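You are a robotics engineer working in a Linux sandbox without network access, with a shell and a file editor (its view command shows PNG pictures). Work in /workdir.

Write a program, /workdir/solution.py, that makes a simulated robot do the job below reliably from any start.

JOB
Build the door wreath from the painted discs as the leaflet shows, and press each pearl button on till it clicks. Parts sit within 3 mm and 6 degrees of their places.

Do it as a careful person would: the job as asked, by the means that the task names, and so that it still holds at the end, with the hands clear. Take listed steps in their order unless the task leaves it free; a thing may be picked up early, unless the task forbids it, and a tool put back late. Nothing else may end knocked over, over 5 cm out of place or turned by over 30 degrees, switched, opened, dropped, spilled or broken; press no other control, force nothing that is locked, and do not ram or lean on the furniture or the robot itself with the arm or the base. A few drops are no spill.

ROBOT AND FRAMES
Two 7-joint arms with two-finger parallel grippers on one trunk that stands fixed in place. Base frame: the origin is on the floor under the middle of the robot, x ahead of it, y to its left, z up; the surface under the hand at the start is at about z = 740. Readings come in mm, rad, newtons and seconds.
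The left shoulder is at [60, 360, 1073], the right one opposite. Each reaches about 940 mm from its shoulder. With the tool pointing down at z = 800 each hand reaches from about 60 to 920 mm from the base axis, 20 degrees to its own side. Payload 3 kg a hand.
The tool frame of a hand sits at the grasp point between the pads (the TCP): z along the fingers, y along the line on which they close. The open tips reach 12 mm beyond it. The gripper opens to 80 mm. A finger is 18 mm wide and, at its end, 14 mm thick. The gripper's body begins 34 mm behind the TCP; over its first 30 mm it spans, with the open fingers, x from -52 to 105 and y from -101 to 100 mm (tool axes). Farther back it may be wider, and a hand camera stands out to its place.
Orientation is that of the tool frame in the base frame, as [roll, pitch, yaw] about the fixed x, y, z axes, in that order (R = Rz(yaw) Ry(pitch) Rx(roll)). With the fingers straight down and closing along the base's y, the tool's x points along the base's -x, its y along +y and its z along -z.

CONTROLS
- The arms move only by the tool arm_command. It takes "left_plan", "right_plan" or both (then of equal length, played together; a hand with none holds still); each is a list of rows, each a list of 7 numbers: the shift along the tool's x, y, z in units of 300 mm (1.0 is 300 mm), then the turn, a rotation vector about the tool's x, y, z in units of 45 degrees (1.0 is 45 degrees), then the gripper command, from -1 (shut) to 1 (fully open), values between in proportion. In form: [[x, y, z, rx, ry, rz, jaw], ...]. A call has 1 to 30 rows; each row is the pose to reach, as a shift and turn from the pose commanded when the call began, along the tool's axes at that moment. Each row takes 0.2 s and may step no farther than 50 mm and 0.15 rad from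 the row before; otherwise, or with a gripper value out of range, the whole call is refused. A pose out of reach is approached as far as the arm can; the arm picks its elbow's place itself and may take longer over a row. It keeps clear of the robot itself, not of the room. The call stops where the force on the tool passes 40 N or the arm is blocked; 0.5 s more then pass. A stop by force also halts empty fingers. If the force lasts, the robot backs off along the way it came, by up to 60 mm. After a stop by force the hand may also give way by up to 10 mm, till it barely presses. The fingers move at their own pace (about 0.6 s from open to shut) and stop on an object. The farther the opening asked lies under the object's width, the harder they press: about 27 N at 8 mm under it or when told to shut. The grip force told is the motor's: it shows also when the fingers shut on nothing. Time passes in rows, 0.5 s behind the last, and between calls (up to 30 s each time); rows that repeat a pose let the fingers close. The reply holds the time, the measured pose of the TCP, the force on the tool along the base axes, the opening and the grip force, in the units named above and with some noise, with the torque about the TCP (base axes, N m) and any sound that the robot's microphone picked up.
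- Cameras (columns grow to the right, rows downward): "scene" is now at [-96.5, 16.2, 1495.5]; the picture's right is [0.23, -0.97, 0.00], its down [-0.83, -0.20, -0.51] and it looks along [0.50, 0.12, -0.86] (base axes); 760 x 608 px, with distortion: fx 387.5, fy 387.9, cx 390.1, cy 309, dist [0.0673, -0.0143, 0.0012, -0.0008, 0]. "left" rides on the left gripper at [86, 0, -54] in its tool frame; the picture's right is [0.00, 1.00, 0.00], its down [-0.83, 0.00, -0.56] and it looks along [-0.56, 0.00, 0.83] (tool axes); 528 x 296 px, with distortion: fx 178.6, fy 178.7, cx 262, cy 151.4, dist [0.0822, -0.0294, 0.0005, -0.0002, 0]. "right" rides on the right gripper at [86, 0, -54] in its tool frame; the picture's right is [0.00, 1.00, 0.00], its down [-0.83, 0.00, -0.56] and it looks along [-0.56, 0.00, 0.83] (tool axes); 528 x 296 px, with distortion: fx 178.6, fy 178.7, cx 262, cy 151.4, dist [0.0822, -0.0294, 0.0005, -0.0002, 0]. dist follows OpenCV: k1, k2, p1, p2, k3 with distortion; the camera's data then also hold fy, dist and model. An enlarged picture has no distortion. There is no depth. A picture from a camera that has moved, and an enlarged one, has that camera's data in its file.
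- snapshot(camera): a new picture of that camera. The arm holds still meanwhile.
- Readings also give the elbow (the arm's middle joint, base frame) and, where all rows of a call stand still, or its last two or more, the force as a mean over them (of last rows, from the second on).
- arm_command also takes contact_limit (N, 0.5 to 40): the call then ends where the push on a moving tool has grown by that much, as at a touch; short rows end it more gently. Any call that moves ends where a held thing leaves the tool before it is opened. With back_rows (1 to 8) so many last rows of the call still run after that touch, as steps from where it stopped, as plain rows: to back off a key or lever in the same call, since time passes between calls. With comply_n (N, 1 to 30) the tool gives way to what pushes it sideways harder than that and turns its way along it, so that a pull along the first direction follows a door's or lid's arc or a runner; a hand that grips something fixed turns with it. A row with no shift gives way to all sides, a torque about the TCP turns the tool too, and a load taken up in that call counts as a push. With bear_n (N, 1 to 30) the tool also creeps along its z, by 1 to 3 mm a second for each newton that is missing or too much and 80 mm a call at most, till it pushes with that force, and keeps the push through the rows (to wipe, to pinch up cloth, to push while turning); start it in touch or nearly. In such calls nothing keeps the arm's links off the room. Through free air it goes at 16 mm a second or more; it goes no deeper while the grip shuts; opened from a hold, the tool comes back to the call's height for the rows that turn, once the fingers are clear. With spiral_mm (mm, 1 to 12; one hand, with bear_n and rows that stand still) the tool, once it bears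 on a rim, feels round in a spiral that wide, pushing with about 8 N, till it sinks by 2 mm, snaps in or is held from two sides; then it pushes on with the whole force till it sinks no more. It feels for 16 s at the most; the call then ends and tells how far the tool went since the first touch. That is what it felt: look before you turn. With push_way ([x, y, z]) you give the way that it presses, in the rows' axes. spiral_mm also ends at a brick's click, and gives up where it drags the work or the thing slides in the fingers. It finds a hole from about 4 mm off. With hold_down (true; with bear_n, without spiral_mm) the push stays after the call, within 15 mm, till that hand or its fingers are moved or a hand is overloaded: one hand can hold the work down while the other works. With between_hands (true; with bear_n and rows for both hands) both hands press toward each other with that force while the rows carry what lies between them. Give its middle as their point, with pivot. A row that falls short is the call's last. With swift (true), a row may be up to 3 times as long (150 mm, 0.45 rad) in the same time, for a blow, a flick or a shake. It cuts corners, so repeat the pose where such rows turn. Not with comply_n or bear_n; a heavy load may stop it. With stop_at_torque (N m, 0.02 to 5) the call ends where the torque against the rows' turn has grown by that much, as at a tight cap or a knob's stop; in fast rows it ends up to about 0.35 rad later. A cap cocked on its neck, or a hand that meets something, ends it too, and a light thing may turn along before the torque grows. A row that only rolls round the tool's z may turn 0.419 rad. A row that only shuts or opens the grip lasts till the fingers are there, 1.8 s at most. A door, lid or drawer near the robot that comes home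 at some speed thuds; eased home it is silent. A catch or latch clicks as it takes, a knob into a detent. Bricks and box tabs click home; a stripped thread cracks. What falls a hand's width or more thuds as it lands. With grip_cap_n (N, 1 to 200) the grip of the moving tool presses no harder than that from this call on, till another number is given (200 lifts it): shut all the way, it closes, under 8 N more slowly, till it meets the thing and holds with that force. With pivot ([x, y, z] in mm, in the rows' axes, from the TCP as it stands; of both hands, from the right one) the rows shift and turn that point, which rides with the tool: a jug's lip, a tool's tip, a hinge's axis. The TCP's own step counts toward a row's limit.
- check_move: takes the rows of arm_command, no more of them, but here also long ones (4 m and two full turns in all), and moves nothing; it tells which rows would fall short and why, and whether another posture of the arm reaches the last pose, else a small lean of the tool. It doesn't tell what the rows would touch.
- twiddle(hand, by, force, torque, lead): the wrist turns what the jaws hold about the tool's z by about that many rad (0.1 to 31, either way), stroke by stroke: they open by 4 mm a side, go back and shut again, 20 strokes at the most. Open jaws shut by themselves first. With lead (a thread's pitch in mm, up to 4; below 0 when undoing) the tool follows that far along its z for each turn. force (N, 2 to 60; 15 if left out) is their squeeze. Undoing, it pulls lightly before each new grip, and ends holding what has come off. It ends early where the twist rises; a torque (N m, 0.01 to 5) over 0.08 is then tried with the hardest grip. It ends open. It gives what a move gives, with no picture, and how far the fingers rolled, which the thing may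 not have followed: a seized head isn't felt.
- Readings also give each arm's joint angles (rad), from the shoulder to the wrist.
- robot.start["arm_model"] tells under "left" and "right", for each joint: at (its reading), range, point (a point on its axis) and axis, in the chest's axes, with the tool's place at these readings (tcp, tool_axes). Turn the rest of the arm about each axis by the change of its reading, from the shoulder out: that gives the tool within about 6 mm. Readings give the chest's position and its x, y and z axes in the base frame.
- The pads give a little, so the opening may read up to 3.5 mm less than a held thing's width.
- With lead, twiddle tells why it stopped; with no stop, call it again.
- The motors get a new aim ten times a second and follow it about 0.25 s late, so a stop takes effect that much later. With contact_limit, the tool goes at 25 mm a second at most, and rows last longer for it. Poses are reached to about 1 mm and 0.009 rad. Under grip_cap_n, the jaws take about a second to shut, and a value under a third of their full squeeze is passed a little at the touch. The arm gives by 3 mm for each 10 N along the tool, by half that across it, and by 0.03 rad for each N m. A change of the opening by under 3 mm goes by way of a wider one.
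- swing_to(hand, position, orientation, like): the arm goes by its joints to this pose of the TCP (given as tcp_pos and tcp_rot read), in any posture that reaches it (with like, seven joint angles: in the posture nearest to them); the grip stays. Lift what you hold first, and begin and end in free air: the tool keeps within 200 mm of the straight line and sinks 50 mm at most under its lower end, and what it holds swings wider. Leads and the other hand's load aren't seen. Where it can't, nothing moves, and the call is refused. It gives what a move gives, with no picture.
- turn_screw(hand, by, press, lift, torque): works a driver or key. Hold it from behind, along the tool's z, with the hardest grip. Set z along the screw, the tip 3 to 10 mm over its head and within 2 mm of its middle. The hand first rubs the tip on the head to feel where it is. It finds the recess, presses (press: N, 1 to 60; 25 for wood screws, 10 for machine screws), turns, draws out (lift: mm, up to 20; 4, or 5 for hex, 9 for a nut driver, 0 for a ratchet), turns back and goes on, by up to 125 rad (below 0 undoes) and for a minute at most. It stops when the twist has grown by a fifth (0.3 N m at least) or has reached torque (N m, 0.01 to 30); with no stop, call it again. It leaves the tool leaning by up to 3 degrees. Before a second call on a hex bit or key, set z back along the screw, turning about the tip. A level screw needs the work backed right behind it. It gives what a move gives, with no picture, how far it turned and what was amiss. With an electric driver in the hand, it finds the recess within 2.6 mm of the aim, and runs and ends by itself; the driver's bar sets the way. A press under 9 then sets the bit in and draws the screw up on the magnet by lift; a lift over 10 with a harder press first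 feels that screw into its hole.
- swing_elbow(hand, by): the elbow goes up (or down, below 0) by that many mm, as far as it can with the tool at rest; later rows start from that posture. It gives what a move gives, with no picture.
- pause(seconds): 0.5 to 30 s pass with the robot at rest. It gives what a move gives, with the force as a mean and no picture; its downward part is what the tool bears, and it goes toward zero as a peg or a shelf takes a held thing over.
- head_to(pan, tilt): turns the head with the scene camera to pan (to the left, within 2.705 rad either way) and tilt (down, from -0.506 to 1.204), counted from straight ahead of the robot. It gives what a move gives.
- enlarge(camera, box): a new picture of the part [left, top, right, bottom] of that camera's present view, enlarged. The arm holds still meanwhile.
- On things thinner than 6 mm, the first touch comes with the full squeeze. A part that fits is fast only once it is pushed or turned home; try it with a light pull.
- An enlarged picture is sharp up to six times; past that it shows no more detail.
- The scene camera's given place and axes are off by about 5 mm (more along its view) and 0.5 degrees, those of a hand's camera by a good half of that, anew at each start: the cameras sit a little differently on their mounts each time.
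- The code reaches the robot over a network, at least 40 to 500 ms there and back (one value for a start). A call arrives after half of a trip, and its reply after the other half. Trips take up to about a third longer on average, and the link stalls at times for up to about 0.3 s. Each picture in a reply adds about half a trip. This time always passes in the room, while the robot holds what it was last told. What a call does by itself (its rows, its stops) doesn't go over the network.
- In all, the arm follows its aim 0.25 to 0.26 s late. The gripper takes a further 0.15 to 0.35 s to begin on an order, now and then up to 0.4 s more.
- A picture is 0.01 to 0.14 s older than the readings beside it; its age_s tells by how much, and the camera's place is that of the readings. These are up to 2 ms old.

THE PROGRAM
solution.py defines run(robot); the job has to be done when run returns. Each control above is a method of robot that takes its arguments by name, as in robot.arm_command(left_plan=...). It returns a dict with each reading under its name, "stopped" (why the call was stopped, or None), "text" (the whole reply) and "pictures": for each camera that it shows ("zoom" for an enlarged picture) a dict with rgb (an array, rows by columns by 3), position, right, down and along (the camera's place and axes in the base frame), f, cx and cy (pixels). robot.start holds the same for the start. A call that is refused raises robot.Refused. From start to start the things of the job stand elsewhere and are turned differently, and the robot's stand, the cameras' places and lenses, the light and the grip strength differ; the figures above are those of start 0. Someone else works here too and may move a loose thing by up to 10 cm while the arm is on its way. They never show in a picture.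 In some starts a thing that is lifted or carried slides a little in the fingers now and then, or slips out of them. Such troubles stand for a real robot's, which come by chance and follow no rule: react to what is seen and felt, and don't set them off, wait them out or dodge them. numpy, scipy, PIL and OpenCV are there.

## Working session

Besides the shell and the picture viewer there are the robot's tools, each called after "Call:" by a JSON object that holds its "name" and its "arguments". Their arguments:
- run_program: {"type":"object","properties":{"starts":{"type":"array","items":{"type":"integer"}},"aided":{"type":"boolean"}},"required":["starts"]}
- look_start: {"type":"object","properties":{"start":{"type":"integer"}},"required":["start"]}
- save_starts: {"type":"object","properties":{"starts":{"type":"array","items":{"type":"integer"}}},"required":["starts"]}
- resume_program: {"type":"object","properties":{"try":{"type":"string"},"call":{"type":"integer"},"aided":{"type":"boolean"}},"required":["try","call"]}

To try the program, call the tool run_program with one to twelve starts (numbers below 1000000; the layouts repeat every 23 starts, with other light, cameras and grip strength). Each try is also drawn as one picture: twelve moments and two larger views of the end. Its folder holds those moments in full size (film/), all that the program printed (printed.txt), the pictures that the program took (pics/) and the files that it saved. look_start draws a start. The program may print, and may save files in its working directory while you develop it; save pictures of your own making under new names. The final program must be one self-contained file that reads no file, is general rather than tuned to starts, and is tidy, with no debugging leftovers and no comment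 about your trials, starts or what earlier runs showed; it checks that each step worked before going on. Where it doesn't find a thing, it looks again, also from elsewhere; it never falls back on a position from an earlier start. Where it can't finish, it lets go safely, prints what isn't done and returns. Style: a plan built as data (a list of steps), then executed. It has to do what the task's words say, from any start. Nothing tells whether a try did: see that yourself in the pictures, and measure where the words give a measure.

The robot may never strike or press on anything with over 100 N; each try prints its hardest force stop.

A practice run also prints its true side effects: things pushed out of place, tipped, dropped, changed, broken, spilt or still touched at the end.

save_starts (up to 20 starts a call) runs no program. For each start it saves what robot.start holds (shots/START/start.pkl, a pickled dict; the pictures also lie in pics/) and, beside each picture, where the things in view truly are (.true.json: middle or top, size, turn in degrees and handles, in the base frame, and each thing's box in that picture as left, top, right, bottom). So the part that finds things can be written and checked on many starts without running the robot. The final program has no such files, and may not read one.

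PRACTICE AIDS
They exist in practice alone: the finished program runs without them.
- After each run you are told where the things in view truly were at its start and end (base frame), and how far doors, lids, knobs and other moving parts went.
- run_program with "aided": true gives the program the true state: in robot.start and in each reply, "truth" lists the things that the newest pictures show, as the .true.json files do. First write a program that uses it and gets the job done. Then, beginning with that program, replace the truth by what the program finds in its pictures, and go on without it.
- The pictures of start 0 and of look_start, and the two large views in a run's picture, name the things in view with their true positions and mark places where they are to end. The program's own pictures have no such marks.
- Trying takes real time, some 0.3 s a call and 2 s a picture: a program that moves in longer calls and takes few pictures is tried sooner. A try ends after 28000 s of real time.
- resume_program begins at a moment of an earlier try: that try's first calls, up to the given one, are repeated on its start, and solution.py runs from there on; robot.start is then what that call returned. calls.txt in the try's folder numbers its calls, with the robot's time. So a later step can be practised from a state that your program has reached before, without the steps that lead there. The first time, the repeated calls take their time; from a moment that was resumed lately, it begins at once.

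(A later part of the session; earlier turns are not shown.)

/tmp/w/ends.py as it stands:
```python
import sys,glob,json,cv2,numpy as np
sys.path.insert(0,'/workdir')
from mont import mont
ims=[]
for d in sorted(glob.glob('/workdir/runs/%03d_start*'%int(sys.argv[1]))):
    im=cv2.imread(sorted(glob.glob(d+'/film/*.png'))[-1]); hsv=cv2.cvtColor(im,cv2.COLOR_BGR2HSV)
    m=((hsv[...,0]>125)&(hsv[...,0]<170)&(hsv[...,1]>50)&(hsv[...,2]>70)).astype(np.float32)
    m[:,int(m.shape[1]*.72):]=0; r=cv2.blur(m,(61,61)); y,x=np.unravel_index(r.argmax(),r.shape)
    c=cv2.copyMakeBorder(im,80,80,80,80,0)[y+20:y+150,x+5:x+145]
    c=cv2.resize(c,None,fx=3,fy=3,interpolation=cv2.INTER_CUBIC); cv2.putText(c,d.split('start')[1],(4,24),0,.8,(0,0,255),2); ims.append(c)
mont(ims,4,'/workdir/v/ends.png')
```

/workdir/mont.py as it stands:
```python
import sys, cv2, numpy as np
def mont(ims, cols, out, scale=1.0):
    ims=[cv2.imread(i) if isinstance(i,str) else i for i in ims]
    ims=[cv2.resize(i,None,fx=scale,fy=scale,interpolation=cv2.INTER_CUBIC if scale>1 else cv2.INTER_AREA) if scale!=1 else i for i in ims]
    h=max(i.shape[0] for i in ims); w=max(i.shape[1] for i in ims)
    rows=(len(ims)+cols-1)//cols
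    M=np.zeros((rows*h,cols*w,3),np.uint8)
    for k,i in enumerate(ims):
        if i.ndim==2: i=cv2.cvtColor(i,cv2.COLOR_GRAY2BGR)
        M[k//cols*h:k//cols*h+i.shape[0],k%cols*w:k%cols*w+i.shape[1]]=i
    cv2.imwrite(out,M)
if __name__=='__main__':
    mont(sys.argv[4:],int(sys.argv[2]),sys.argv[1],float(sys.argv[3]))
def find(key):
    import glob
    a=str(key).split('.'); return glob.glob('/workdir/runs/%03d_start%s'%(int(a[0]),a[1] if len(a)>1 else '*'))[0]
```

View /workdir/v/ends.png

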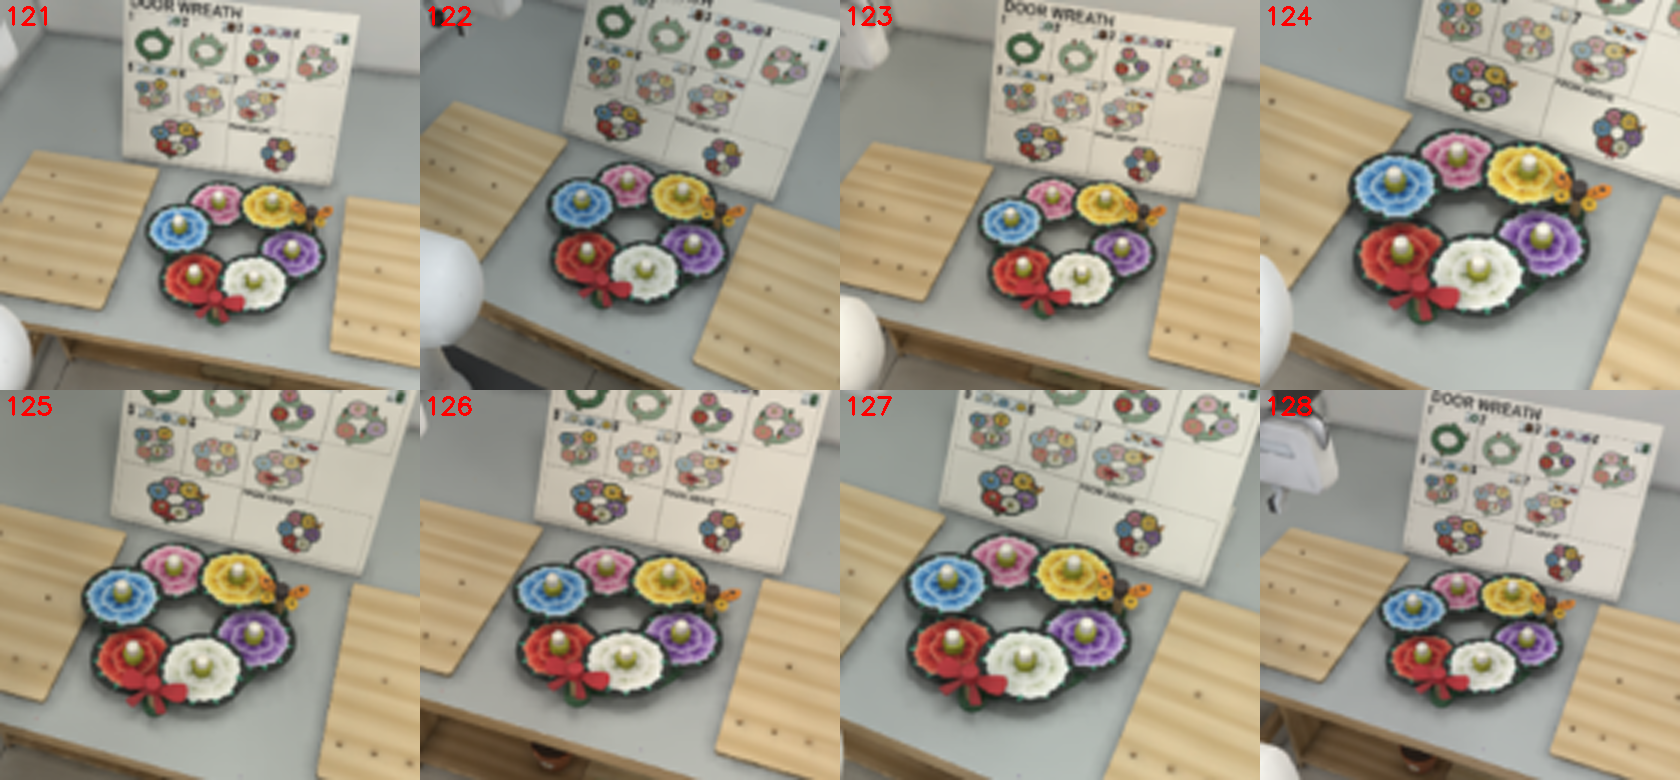

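View /workdir/v/a.png

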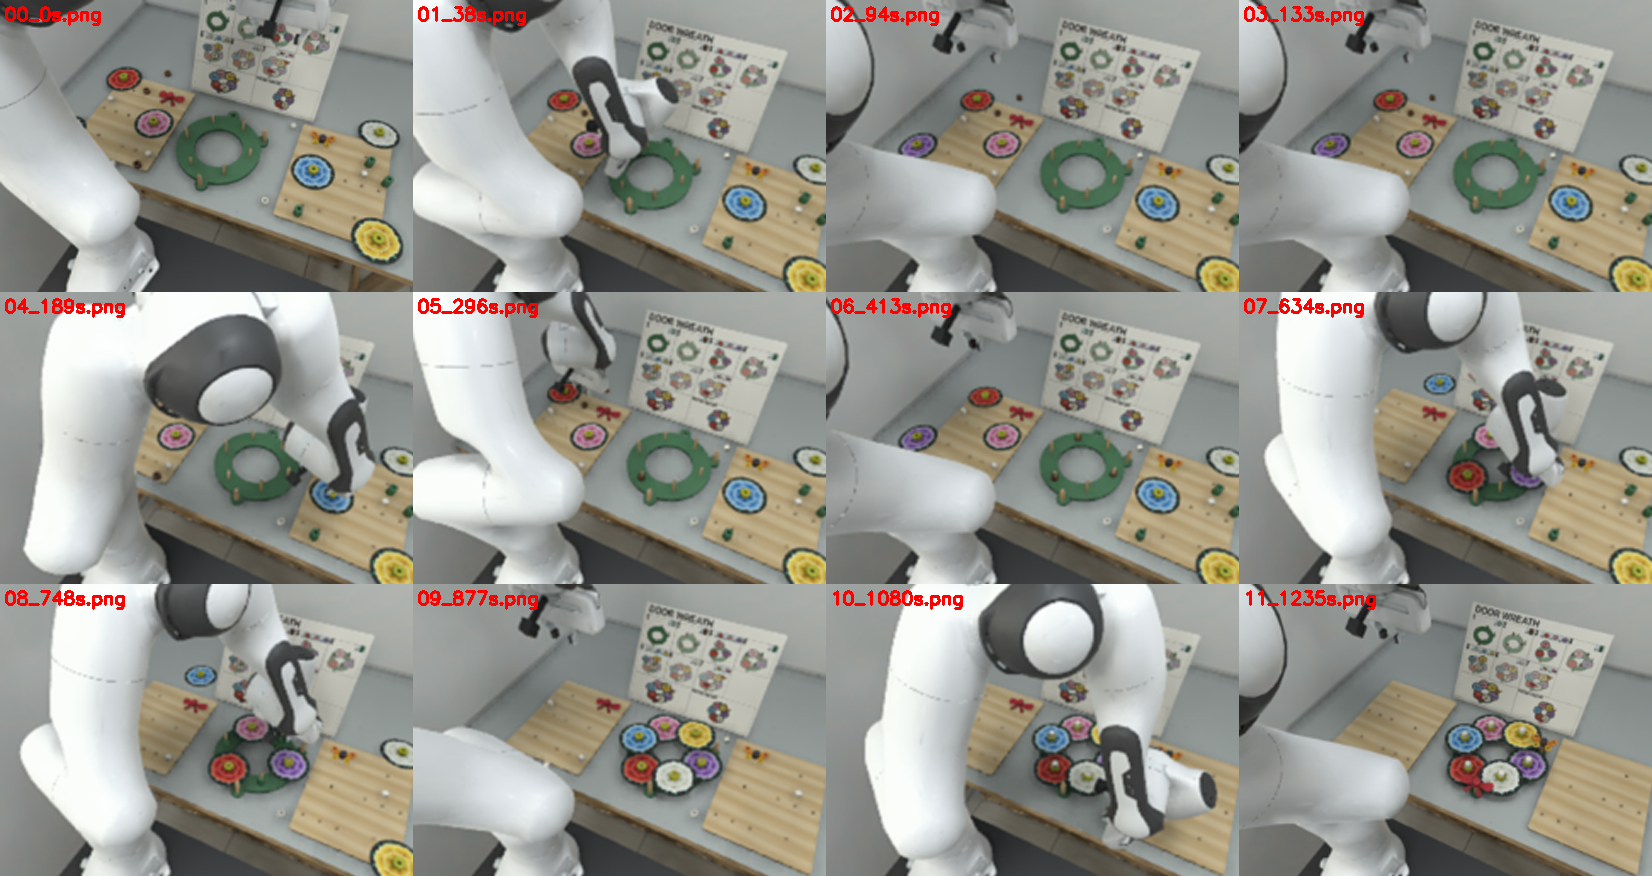

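Call:
{"name": "run_program", "arguments": {"starts": [129,130,131,132,133,134,135]}}

```text
start 129: the program ran to its end; ended at 994 s after 577 calls; force stops 0; side effects: none; picture: runs/025_start129/film.png
truly, at the start (base frame, mm): wreath ring middle [595.0, 154.0, 772.0], turned -88.0 degrees; short spacer middle [520.0, 645.0, 746.0], turned 104.0 degrees; violet flower disc middle [503.0, 520.0, 756.0], turned -90.0 degrees; tall spacer middle [803.0, -115.0, 754.0], turned 68.0 degrees; yellow flower disc middle [503.0, -240.0, 756.0], turned -40.0 degrees; short spacer middle [504.0, 375.0, 755.0], turned -92.0 degrees; pink flower disc middle [606.0, 390.0, 756.0], turned 10.0 degrees; tall spacer middle [606.0, -243.0, 763.0], turned -90.0 degrees; blue flower disc middle [606.0, -110.0, 756.0], turned 60.0 degrees; short spacer middle [684.0, 659.0, 746.0], turned -112.0 degrees; red flower disc middle [709.0, 520.0, 756.0], turned 110.0 degrees; tall spacer middle [544.0, -351.0, 754.0], turned -179.0 degrees; white flower disc middle [767.0, -311.0, 755.0], turned 36.0 degrees; wooden bow middle [716.0, 390.0, 758.0], turned -90.0 degrees; wooden butterfly middle [740.0, -86.0, 758.0], turned 87.0 degrees; pearl button middle [414.0, 420.0, 748.0], turned 123.0 degrees
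truly, at the end (base frame, mm): wreath ring middle [595.0, 152.0, 772.0], turned -88.0 degrees; violet flower disc middle [598.0, 59.0, 773.0], turned -117.0 degrees; tall spacer middle [512.0, 105.0, 768.0], turned 45.0 degrees; yellow flower disc middle [681.0, 112.0, 789.0], turned -70.0 degrees; pink flower disc middle [677.0, 209.0, 773.0], turned 28.0 degrees; tall spacer middle [591.0, 255.0, 768.0], turned 15.0 degrees; blue flower disc middle [590.0, 254.0, 789.0], turned 33.0 degrees; red flower disc middle [507.0, 202.0, 773.0], turned 19.0 degrees; tall spacer middle [681.0, 112.0, 768.0], turned 144.0 degrees; white flower disc middle [512.0, 105.0, 789.0], turned 129.0 degrees; wooden bow middle [449.0, 151.0, 799.0], turned -88.0 degrees; wooden butterfly middle [671.0, 40.0, 799.0], turned -88.0 degrees; pearl button middle [512.0, 104.0, 805.0], turned 139.0 degrees; pearl button middle [681.0, 111.0, 805.0], turned 176.0 degrees; pearl button middle [508.0, 202.0, 789.0], turned 125.0 degrees; pearl button middle [677.0, 209.0, 789.0], turned 116.0 degrees
done: picture 2, short spacer at 150 degrees from the hanger
done: picture 2, short spacer at 30 degrees from the hanger
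done: picture 2, short spacer at -90 degrees from the hanger
done: picture 3, red disc at 150 degrees from the hanger
done: picture 3, pink disc at 30 degrees from the hanger
done: picture 3, violet disc at -90 degrees from the hanger
done: picture 4, tall spacer at -150 degrees from the hanger
done: picture 4, tall spacer at 90 degrees from the hanger
done: picture 4, tall spacer at -30 degrees from the hanger
done: picture 5, white disc at -150 degrees from the hanger
done: picture 5, blue disc at 90 degrees from the hanger
done: picture 5, yellow disc at -30 degrees from the hanger
done: picture 6, pearl button at 150 degrees from the hanger
done: picture 6, pearl button at 30 degrees from the hanger
done: picture 6, pearl button at -90 degrees from the hanger
done: picture 6, pearl button at -150 degrees from the hanger
done: picture 6, pearl button at 90 degrees from the hanger
done: picture 6, pearl button at -30 degrees from the hanger
done: picture 7, butterfly at -60 degrees from the hanger
done: picture 7, bow at 180 degrees from the hanger

start 130: the program ran to its end; ended at 985 s after 606 calls; force stops 0; side effects: none; picture: runs/025_start130/film.png
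truly, at the start (base frame, mm): wreath ring middle [612.0, 283.0, 772.0], turned -84.0 degrees; short spacer middle [626.0, 777.0, 746.0], turned 109.0 degrees; violet flower disc middle [503.0, 670.0, 756.0], turned -90.0 degrees; tall spacer middle [752.0, -219.0, 754.0], turned -21.0 degrees; yellow flower disc middle [526.0, -210.0, 752.0], turned 12.0 degrees; short spacer middle [414.0, 532.0, 746.0], turned 66.0 degrees; pink flower disc middle [606.0, 540.0, 756.0], turned 10.0 degrees; tall spacer middle [476.0, -54.0, 763.0], turned -28.0 degrees; blue flower disc middle [606.0, 40.0, 756.0], turned 60.0 degrees; short spacer middle [484.0, 814.0, 746.0], turned 29.0 degrees; red flower disc middle [776.0, 733.0, 756.0], turned 122.0 degrees; tall spacer middle [415.0, -6.0, 754.0], turned 54.0 degrees; white flower disc middle [784.0, -99.0, 755.0], turned -25.0 degrees; wooden bow middle [728.0, 512.0, 758.0], turned -74.0 degrees; wooden butterfly middle [727.0, 40.0, 758.0], turned -90.0 degrees; pearl button middle [473.0, 548.0, 757.0], turned -29.0 degrees
truly, at the end (base frame, mm): wreath ring middle [607.0, 283.0, 772.0], turned -84.0 degrees; short spacer middle [686.0, 344.0, 760.0], turned 145.0 degrees; violet flower disc middle [617.0, 190.0, 773.0], turned 143.0 degrees; tall spacer middle [696.0, 247.0, 768.0], turned -31.0 degrees; yellow flower disc middle [696.0, 248.0, 789.0], turned -26.0 degrees; short spacer middle [518.0, 328.0, 760.0], turned -13.0 degrees; pink flower disc middle [686.0, 344.0, 773.0], turned 29.0 degrees; tall spacer middle [597.0, 385.0, 768.0], turned -53.0 degrees; blue flower disc middle [597.0, 385.0, 789.0], turned 38.0 degrees; short spacer middle [617.0, 191.0, 760.0], turned -6.0 degrees; red flower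 disc middle [518.0, 328.0, 773.0], turned -10.0 degrees; tall spacer middle [527.0, 231.0, 768.0], turned 69.0 degrees; white flower disc middle [528.0, 230.0, 789.0], turned 34.0 degrees; wooden bow middle [461.0, 273.0, 799.0], turned -85.0 degrees; wooden butterfly middle [691.0, 176.0, 799.0], turned -84.0 degrees; pearl button middle [527.0, 230.0, 805.0], turned -22.0 degrees
done: picture 2, short spacer at 150 degrees from the hanger
done: picture 2, short spacer at 30 degrees from the hanger
done: picture 2, short spacer at -90 degrees from the hanger
done: picture 3, red disc at 150 degrees from the hanger
done: picture 3, pink disc at 30 degrees from the hanger
done: picture 3, violet disc at -90 degrees from the hanger
done: picture 4, tall spacer at -150 degrees from the hanger
picture 4, tall spacer at 90 degrees from the hanger: the tall spacer is not where it was seen
done: picture 4, tall spacer at 90 degrees from the hanger
done: picture 4, tall spacer at -30 degrees from the hanger
done: picture 5, white disc at -150 degrees from the hanger
done: picture 5, blue disc at 90 degrees from the hanger
done: picture 5, yellow disc at -30 degrees from the hanger
done: picture 6, pearl button at 150 degrees from the hanger
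done: picture 6, pearl button at 30 degrees from the hanger
done: picture 6, pearl button at -90 degrees from the hanger
done: picture 6, pearl button at -150 degrees from the hanger
done: picture 6, pearl button at 90 degrees from the hanger
done: picture 6, pearl button at -30 degrees from the hanger
done: picture 7, butterfly at -60 degrees from the hanger
done: picture 7, bow at 180 degrees from the hanger

start 131: the program ran to its end; ended at 1166 s after 582 calls; force stops 0; side effects: none; picture: runs/025_start131/film.png
truly, at the start (base frame, mm): wreath ring middle [551.0, 235.0, 772.0], turned -91.0 degrees; short spacer middle [454.0, 484.0, 755.0], turned -3.0 degrees; violet flower disc middle [453.0, 620.0, 756.0], turned -90.0 degrees; tall spacer middle [515.0, -264.0, 754.0], turned -173.0 degrees; yellow flower disc middle [405.0, -195.0, 756.0], turned 122.0 degrees; short spacer middle [474.0, 740.0, 746.0], turned -47.0 degrees; pink flower disc middle [556.0, 490.0, 756.0], turned 10.0 degrees; tall spacer middle [696.0, 81.0, 750.0], turned -174.0 degrees; blue flower disc middle [554.0, 1.0, 756.0], turned 59.0 degrees; short spacer middle [521.0, 731.0, 746.0], turned 127.0 degrees; red flower disc middle [659.0, 620.0, 756.0], turned 110.0 degrees; tall spacer middle [399.0, 66.0, 763.0], turned -10.0 degrees; white flower disc middle [719.0, -215.0, 754.0], turned -61.0 degrees; wooden bow middle [666.0, 490.0, 758.0], turned -90.0 degrees; wooden butterfly middle [674.0, -2.0, 758.0], turned -91.0 degrees; pearl button middle [368.0, 408.0, 748.0], turned -93.0 degrees
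truly, at the end (base frame, mm): wreath ring middle [550.0, 234.0, 772.0], turned -90.0 degrees; short spacer middle [465.0, 288.0, 760.0], turned -73.0 degrees; violet flower disc middle [549.0, 140.0, 773.0], turned 135.0 degrees; tall spacer middle [550.0, 336.0, 768.0], turned -24.0 degrees; yellow flower disc middle [634.0, 189.0, 789.0], turned -166.0 degrees; pink flower disc middle [635.0, 286.0, 773.0], turned 23.0 degrees; tall spacer middle [634.0, 189.0, 768.0], turned 80.0 degrees; blue flower disc middle [551.0, 336.0, 789.0], turned 60.0 degrees; short spacer middle [635.0, 287.0, 760.0], turned 102.0 degrees; red flower disc middle [465.0, 288.0, 773.0], turned 13.0 degrees; tall spacer middle [464.0, 190.0, 768.0], turned 11.0 degrees; white flower disc middle [464.0, 190.0, 789.0], turned 60.0 degrees; wooden bow middle [404.0, 240.0, 799.0], turned -91.0 degrees; wooden butterfly middle [621.0, 118.0, 799.0], turned -91.0 degrees; pearl button middle [549.0, 140.0, 789.0], turned -66.0 degrees; pearl button middle [550.0, 336.0, 805.0], turned -26.0 degrees
done: picture 2, short spacer at 150 degrees from the hanger
done: picture 2, short spacer at 30 degrees from the hanger
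done: picture 2, short spacer at -90 degrees from the hanger
done: picture 3, red disc at 150 degrees from the hanger
done: picture 3, pink disc at 30 degrees from the hanger
done: picture 3, violet disc at -90 degrees from the hanger
done: picture 4, tall spacer at -150 degrees from the hanger
done: picture 4, tall spacer at 90 degrees from the hanger
done: picture 4, tall spacer at -30 degrees from the hanger
done: picture 5, white disc at -150 degrees from the hanger
done: picture 5, blue disc at 90 degrees from the hanger
done: picture 5, yellow disc at -30 degrees from the hanger
done: picture 6, pearl button at 150 degrees from the hanger
done: picture 6, pearl button at 30 degrees from the hanger
done: picture 6, pearl button at -90 degrees from the hanger
done: picture 6, pearl button at -150 degrees from the hanger
done: picture 6, pearl button at 90 degrees from the hanger
done: picture 6, pearl button at -30 degrees from the hanger
done: picture 7, butterfly at -60 degrees from the hanger
done: picture 7, bow at 180 degrees from the hanger

start 132: the program ran to its end; ended at 930 s after 588 calls; force stops 0; side effects: none; picture: runs/025_start132/film.png
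truly, at the start (base frame, mm): wreath ring middle [561.0, 97.0, 772.0], turned -85.0 degrees; short spacer middle [611.0, 480.0, 755.0], turned 7.0 degrees; violet flower disc middle [453.0, 470.0, 756.0], turned -90.0 degrees; tall spacer middle [632.0, -414.0, 754.0], turned 8.0 degrees; yellow flower disc middle [453.0, -290.0, 756.0], turned -40.0 degrees; short spacer middle [396.0, 610.0, 746.0], turned -92.0 degrees; pink flower disc middle [556.0, 340.0, 756.0], turned 10.0 degrees; tall spacer middle [579.0, -448.0, 754.0], turned -180.0 degrees; blue flower disc middle [556.0, -160.0, 756.0], turned 60.0 degrees; short spacer middle [364.0, 365.0, 746.0], turned -163.0 degrees; red flower disc middle [758.0, 564.0, 752.0], turned -115.0 degrees; tall spacer middle [584.0, -321.0, 763.0], turned 176.0 degrees; white flower disc middle [835.0, -250.0, 747.0], turned -129.0 degrees; wooden bow middle [666.0, 340.0, 758.0], turned -90.0 degrees; wooden butterfly middle [677.0, -160.0, 758.0], turned -90.0 degrees; pearl button middle [372.0, 165.0, 748.0], turned 79.0 degrees
truly, at the end (base frame, mm): wreath ring middle [562.0, 96.0, 772.0], turned -85.0 degrees; short spacer middle [642.0, 156.0, 760.0], turned -8.0 degrees; violet flower disc middle [569.0, 2.0, 773.0], turned -53.0 degrees; tall spacer middle [553.0, 197.0, 768.0], turned 127.0 degrees; yellow flower disc middle [650.0, 58.0, 789.0], turned -80.0 degrees; pink flower disc middle [642.0, 156.0, 773.0], turned -30.0 degrees; tall spacer middle [650.0, 58.0, 768.0], turned -92.0 degrees; blue flower disc middle [553.0, 198.0, 789.0], turned 138.0 degrees; red flower disc middle [473.0, 142.0, 773.0], turned 160.0 degrees; tall spacer middle [481.0, 44.0, 768.0], turned -73.0 degrees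; white flower disc middle [481.0, 44.0, 789.0], turned -154.0 degrees; wooden bow middle [416.0, 89.0, 799.0], turned -85.0 degrees; wooden butterfly middle [643.0, -14.0, 799.0], turned -86.0 degrees; pearl button middle [473.0, 142.0, 789.0], turned 53.0 degrees; pearl button middle [642.0, 156.0, 789.0], turned -110.0 degrees; pearl button middle [569.0, 2.0, 789.0], turned 14.0 degrees
done: picture 2, short spacer at 150 degrees from the hanger
done: picture 2, short spacer at 30 degrees from the hanger
done: picture 2, short spacer at -90 degrees from the hanger
done: picture 3, red disc at 150 degrees from the hanger
done: picture 3, pink disc at 30 degrees from the hanger
done: picture 3, violet disc at -90 degrees from the hanger
done: picture 4, tall spacer at -150 degrees from the hanger
done: picture 4, tall spacer at 90 degrees from the hanger
done: picture 4, tall spacer at -30 degrees from the hanger
done: picture 5, white disc at -150 degrees from the hanger
done: picture 5, blue disc at 90 degrees from the hanger
done: picture 5, yellow disc at -30 degrees from the hanger
done: picture 6, pearl button at 150 degrees from the hanger
done: picture 6, pearl button at 30 degrees from the hanger
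done: picture 6, pearl button at -90 degrees from the hanger
done: picture 6, pearl button at -150 degrees from the hanger
done: picture 6, pearl button at 90 degrees from the hanger
done: picture 6, pearl button at -30 degrees from the hanger
done: picture 7, butterfly at -60 degrees from the hanger
done: picture 7, bow at 180 degrees from the hanger

start 133: the program ran to its end; ended at 1241 s after 715 calls; force stops 0; side effects: none; picture: runs/025_start133/film.png
truly, at the start (base frame, mm): wreath ring middle [511.0, 264.0, 772.0], turned -86.0 degrees; short spacer middle [331.0, 491.0, 751.0], turned -110.0 degrees; violet flower disc middle [403.0, 620.0, 756.0], turned -90.0 degrees; tall spacer middle [488.0, -268.0, 754.0], turned 99.0 degrees; yellow flower disc middle [361.0, -199.0, 756.0], turned 37.0 degrees; short spacer middle [342.0, 436.0, 755.0], turned -172.0 degrees; pink flower disc middle [506.0, 490.0, 756.0], turned 10.0 degrees; tall spacer middle [323.0, -82.0, 750.0], turned 91.0 degrees; blue flower disc middle [506.0, -10.0, 756.0], turned 60.0 degrees; short spacer middle [419.0, 785.0, 746.0], turned -163.0 degrees; red flower disc middle [551.0, 744.0, 752.0], turned 10.0 degrees; tall spacer middle [746.0, -107.0, 754.0], turned -113.0 degrees; white flower disc middle [609.0, -140.0, 756.0], turned 160.0 degrees; wooden bow middle [687.0, 549.0, 755.0], turned 145.0 degrees; wooden butterfly middle [627.0, -10.0, 758.0], turned -90.0 degrees; pearl button middle [389.0, 459.0, 757.0], turned 151.0 degrees
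truly, at the end (base frame, mm): wreath ring middle [509.0, 265.0, 772.0], turned -85.0 degrees; violet flower disc middle [518.0, 172.0, 773.0], turned -80.0 degrees; tall spacer middle [500.0, 368.0, 768.0], turned 150.0 degrees; yellow flower disc middle [598.0, 229.0, 789.0], turned 83.0 degrees; pink flower disc middle [588.0, 326.0, 773.0], turned 12.0 degrees; blue flower disc middle [500.0, 367.0, 789.0], turned 105.0 degrees; red flower disc middle [420.0, 311.0, 773.0], turned -88.0 degrees; tall spacer middle [429.0, 213.0, 768.0], turned -74.0 degrees; white flower disc middle [428.0, 214.0, 789.0], turned -173.0 degrees; wooden bow middle [364.0, 257.0, 799.0], turned -85.0 degrees; wooden butterfly middle [591.0, 157.0, 799.0], turned -85.0 degrees; pearl button middle [420.0, 311.0, 789.0], turned 116.0 degrees; pearl button middle [428.0, 213.0, 805.0], turned -172.0 degrees; pearl button middle [589.0, 326.0, 789.0], turned 86.0 degrees; pearl button middle [500.0, 367.0, 805.0], turned -123.0 degrees; pearl button middle [517.0, 172.0, 789.0], turned 116.0 degrees
done: picture 2, short spacer at 150 degrees from the hanger
done: picture 2, short spacer at 30 degrees from the hanger
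done: picture 2, short spacer at -90 degrees from the hanger
done: picture 3, red disc at 150 degrees from the hanger
done: picture 3, pink disc at 30 degrees from the hanger
done: picture 3, violet disc at -90 degrees from the hanger
done: picture 4, tall spacer at -150 degrees from the hanger
done: picture 4, tall spacer at 90 degrees from the hanger
done: picture 4, tall spacer at -30 degrees from the hanger
done: picture 5, white disc at -150 degrees from the hanger
done: picture 5, blue disc at 90 degrees from the hanger
done: picture 5, yellow disc at -30 degrees from the hanger
done: picture 6, pearl button at 150 degrees from the hanger
done: picture 6, pearl button at 30 degrees from the hanger
picture 6, pearl button at -90 degrees from the hanger: the fingers did not close well on the pearl button
done: picture 6, pearl button at -90 degrees from the hanger
done: picture 6, pearl button at -150 degrees from the hanger
done: picture 6, pearl button at 90 degrees from the hanger
done: picture 6, pearl button at -30 degrees from the hanger
done: picture 7, butterfly at -60 degrees from the hanger
picture 7, bow at 180 degrees from the hanger: the left hand did not arrive: stopped in row 13 (left hand): the held thing left the tool; the commanded pose is now the measured one
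done: picture 7, bow at 180 degrees from the hanger

start 134: the program ran to its end; ended at 1118 s after 676 calls; force stops 0; side effects: none; picture: runs/025_start134/film.png
truly, at the start (base frame, mm): wreath ring middle [460.0, 296.0, 772.0], turned -88.0 degrees; short spacer middle [399.0, 839.0, 746.0], turned -178.0 degrees; violet flower disc middle [353.0, 670.0, 756.0], turned -90.0 degrees; tall spacer middle [583.0, 66.0, 763.0], turned 126.0 degrees; yellow flower disc middle [316.0, -159.0, 756.0], turned 34.0 degrees; short spacer middle [271.0, 549.0, 746.0], turned -127.0 degrees; pink flower disc middle [456.0, 540.0, 756.0], turned 10.0 degrees; tall spacer middle [307.0, 72.0, 763.0], turned 89.0 degrees; blue flower disc middle [456.0, 40.0, 756.0], turned 60.0 degrees; short spacer middle [578.0, 465.0, 751.0], turned 16.0 degrees; red flower disc middle [618.0, 735.0, 756.0], turned 137.0 degrees; tall spacer middle [266.0, 174.0, 754.0], turned 84.0 degrees; white flower disc middle [634.0, -171.0, 754.0], turned -79.0 degrees; wooden bow middle [566.0, 540.0, 758.0], turned -90.0 degrees; wooden butterfly middle [619.0, -32.0, 758.0], turned -167.0 degrees; pearl button middle [578.0, 610.0, 757.0], turned -177.0 degrees
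truly, at the end (base frame, mm): wreath ring middle [459.0, 295.0, 772.0], turned -89.0 degrees; violet flower disc middle [460.0, 202.0, 773.0], turned -74.0 degrees; tall spacer middle [457.0, 398.0, 768.0], turned -179.0 degrees; yellow flower disc middle [544.0, 252.0, 789.0], turned 3.0 degrees; pink flower disc middle [543.0, 350.0, 773.0], turned 9.0 degrees; tall spacer middle [545.0, 252.0, 768.0], turned 153.0 degrees; blue flower disc middle [458.0, 398.0, 789.0], turned 45.0 degrees; short spacer middle [543.0, 350.0, 760.0], turned -29.0 degrees; red flower disc middle [373.0, 348.0, 773.0], turned -164.0 degrees; white flower disc middle [375.0, 250.0, 789.0], turned -93.0 degrees; wooden bow middle [313.0, 298.0, 799.0], turned -89.0 degrees; wooden butterfly middle [533.0, 181.0, 799.0], turned -89.0 degrees; pearl button middle [460.0, 202.0, 789.0], turned 75.0 degrees; pearl button middle [375.0, 250.0, 805.0], turned -120.0 degrees; pearl button middle [373.0, 348.0, 789.0], turned 69.0 degrees; pearl button middle [458.0, 398.0, 805.0], turned -171.0 degrees
done: picture 2, short spacer at 150 degrees from the hanger
done: picture 2, short spacer at 30 degrees from the hanger
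done: picture 2, short spacer at -90 degrees from the hanger
done: picture 3, red disc at 150 degrees from the hanger
done: picture 3, pink disc at 30 degrees from the hanger
done: picture 3, violet disc at -90 degrees from the hanger
done: picture 4, tall spacer at -150 degrees from the hanger
done: picture 4, tall spacer at 90 degrees from the hanger
done: picture 4, tall spacer at -30 degrees from the hanger
done: picture 5, white disc at -150 degrees from the hanger
done: picture 5, blue disc at 90 degrees from the hanger
done: picture 5, yellow disc at -30 degrees from the hanger
done: picture 6, pearl button at 150 degrees from the hanger
done: picture 6, pearl button at 30 degrees from the hanger
done: picture 6, pearl button at -90 degrees from the hanger
done: picture 6, pearl button at -150 degrees from the hanger
done: picture 6, pearl button at 90 degrees from the hanger
done: picture 6, pearl button at -30 degrees from the hanger
done: picture 7, butterfly at -60 degrees from the hanger
done: picture 7, bow at 180 degrees from the hanger

start 135: the program ran to its end; ended at 1080 s after 573 calls; force stops 0; side effects: none; picture: runs/025_start135/film.png
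truly, at the start (base frame, mm): wreath ring middle [507.0, 180.0, 772.0], turned -89.0 degrees; short spacer middle [410.0, 705.0, 746.0], turned 114.0 degrees; violet flower disc middle [403.0, 570.0, 756.0], turned -90.0 degrees; tall spacer middle [470.0, -338.0, 754.0], turned 7.0 degrees; yellow flower disc middle [348.0, -312.0, 752.0], turned -116.0 degrees; short spacer middle [352.0, 466.0, 755.0], turned 82.0 degrees; pink flower disc middle [506.0, 440.0, 756.0], turned 10.0 degrees; tall spacer middle [658.0, -123.0, 763.0], turned -11.0 degrees; blue flower disc middle [506.0, -60.0, 756.0], turned 60.0 degrees; short spacer middle [590.0, 683.0, 746.0], turned -36.0 degrees; red flower disc middle [609.0, 570.0, 756.0], turned 110.0 degrees; tall spacer middle [749.0, -82.0, 754.0], turned -93.0 degrees; white flower disc middle [627.0, -261.0, 755.0], turned 144.0 degrees; wooden bow middle [616.0, 440.0, 758.0], turned -90.0 degrees; wooden butterfly middle [627.0, -60.0, 758.0], turned -90.0 degrees; pearl button middle [603.0, 338.0, 748.0], turned -108.0 degrees
truly, at the end (base frame, mm): wreath ring middle [505.0, 181.0, 772.0], turned -90.0 degrees; violet flower disc middle [505.0, 87.0, 773.0], turned -75.0 degrees; tall spacer middle [590.0, 136.0, 768.0], turned -31.0 degrees; yellow flower disc middle [591.0, 137.0, 789.0], turned 19.0 degrees; pink flower disc middle [590.0, 234.0, 773.0], turned 25.0 degrees; tall spacer middle [420.0, 137.0, 768.0], turned 77.0 degrees; blue flower disc middle [506.0, 284.0, 789.0], turned 43.0 degrees; red flower disc middle [421.0, 235.0, 773.0], turned 5.0 degrees; tall spacer middle [506.0, 283.0, 768.0], turned -133.0 degrees; white flower disc middle [421.0, 137.0, 789.0], turned -94.0 degrees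; wooden bow middle [359.0, 186.0, 799.0], turned -90.0 degrees; wooden butterfly middle [577.0, 66.0, 799.0], turned -90.0 degrees; pearl button middle [420.0, 235.0, 789.0], turned -95.0 degrees; pearl button middle [505.0, 88.0, 789.0], turned -49.0 degrees; pearl button middle [590.0, 137.0, 805.0], turned -163.0 degrees; pearl button middle [590.0, 235.0, 789.0], turned 35.0 degrees
done: picture 2, short spacer at 150 degrees from the hanger
done: picture 2, short spacer at 30 degrees from the hanger
done: picture 2, short spacer at -90 degrees from the hanger
done: picture 3, red disc at 150 degrees from the hanger
done: picture 3, pink disc at 30 degrees from the hanger
done: picture 3, violet disc at -90 degrees from the hanger
done: picture 4, tall spacer at -150 degrees from the hanger
done: picture 4, tall spacer at 90 degrees from the hanger
done: picture 4, tall spacer at -30 degrees from the hanger
done: picture 5, white disc at -150 degrees from the hanger
done: picture 5, blue disc at 90 degrees from the hanger
done: picture 5, yellow disc at -30 degrees from the hanger
done: picture 6, pearl button at 150 degrees from the hanger
done: picture 6, pearl button at 30 degrees from the hanger
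done: picture 6, pearl button at -90 degrees from the hanger
done: picture 6, pearl button at -150 degrees from the hanger
done: picture 6, pearl button at 90 degrees from the hanger
done: picture 6, pearl button at -30 degrees from the hanger
done: picture 7, butterfly at -60 degrees from the hanger
done: picture 7, bow at 180 degrees from the hanger
```

```bash
cd /workdir && python3 /tmp/w/ends.py 25; md5sum solution.py runs/02[345]_start*/solution.py | cut -c1-32 | sort | uniq -c; grep -vH "^done" runs/02[345]_start*/printed.txt | sed 's/runs\/0.._//; s/\/printed.txt//; s/ degrees from the hanger//' | cut -c1-170; grep -ciE "NOT DONE|no click" runs/02[345]_start*/printed.txt | grep -v ":0"; grep -niE "trial|earlier run|start [0-9]|debug|todo|truth" solution.py
```

```text
     24 bc14341cd9d1d54ced35d3239537df2c
start114:picture 2, short spacer at -90: the left hand did not arrive: stopped in row 21 (left hand): the held thing left the tool; the commanded pose is now the measured
start115:picture 2, short spacer at -90: the left hand did not arrive: stopped in row 20 (left hand): the held thing left the tool; the commanded pose is now the measured
start116:picture 4, tall spacer at -150: the tall spacer is not where it was seen
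start117:picture 7, bow at 180: the bow is not where it was seen
start120:picture 2, short spacer at 30: the left hand did not arrive: stopped in row 10 (left hand): the held thing left the tool; the commanded pose is now the measured 
start120:picture 2, short spacer at 30: the left hand did not arrive: stopped in row 1 (left hand): the held thing left the tool; the commanded pose is now the measured o
start121:picture 3, red disc at 150: the red disc is not where it was seen
start122:picture 3, red disc at 150: the left hand did not arrive: stopped in row 9 (left hand): the held thing left the tool; the commanded pose is now the measured one
start123:picture 2, short spacer at 150: the short spacer is not where it was seen
start124:picture 2, short spacer at -90: the short spacer is not where it was seen
start125:picture 3, red disc at 150: the red disc is not where it was seen
start130:picture 4, tall spacer at 90: the tall spacer is not where it was seen
start133:picture 6, pearl button at -90: the fingers did not close well on the pearl button
start133:picture 7, bow at 180: the left hand did not arrive: stopped in row 13 (left hand): the held thing left the tool; the commanded pose is now the measured one
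```

View /workdir/v/ends.png

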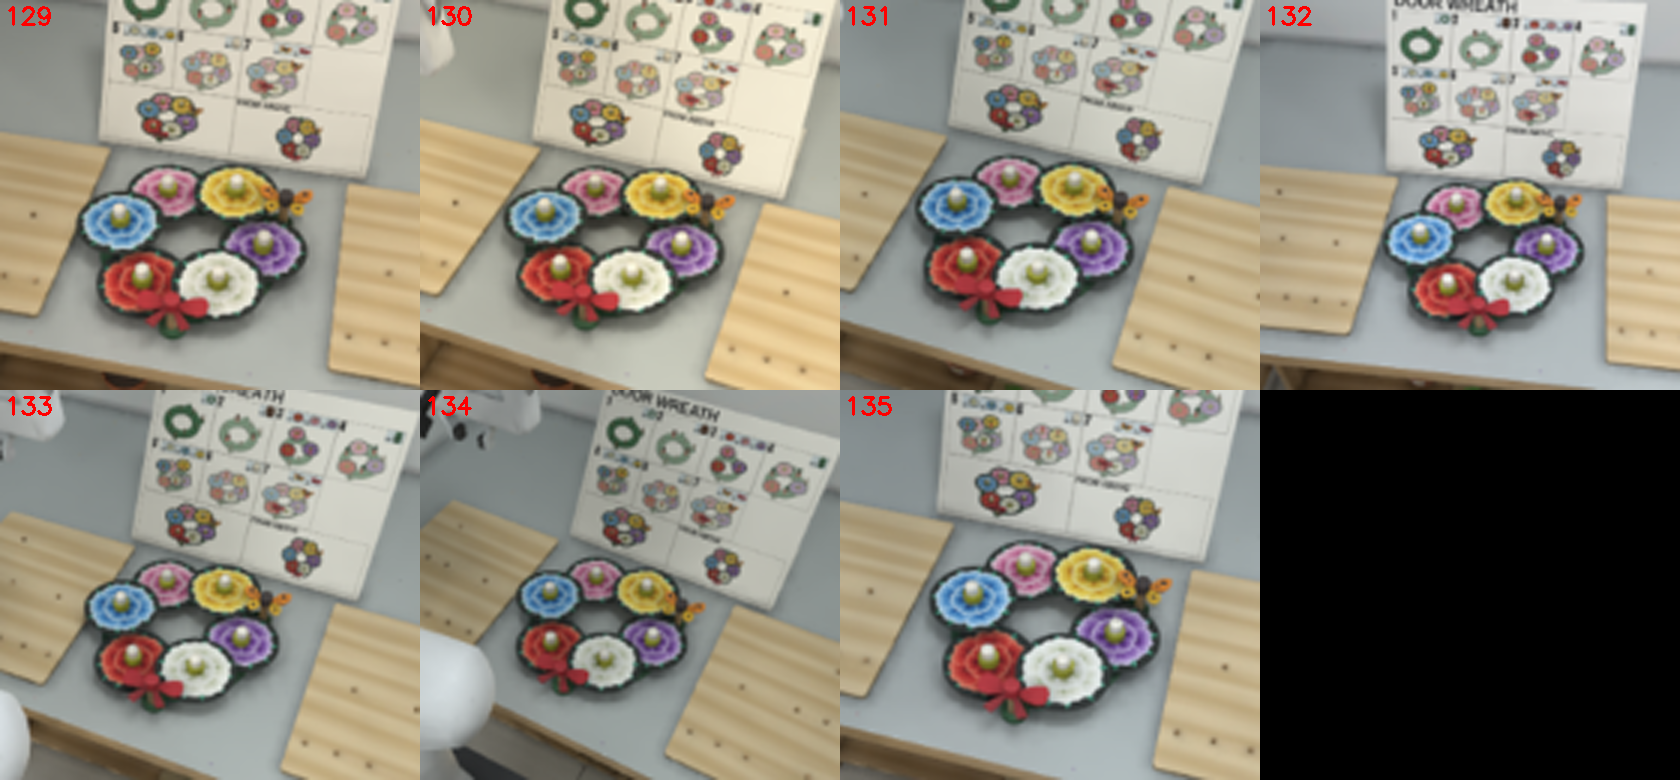

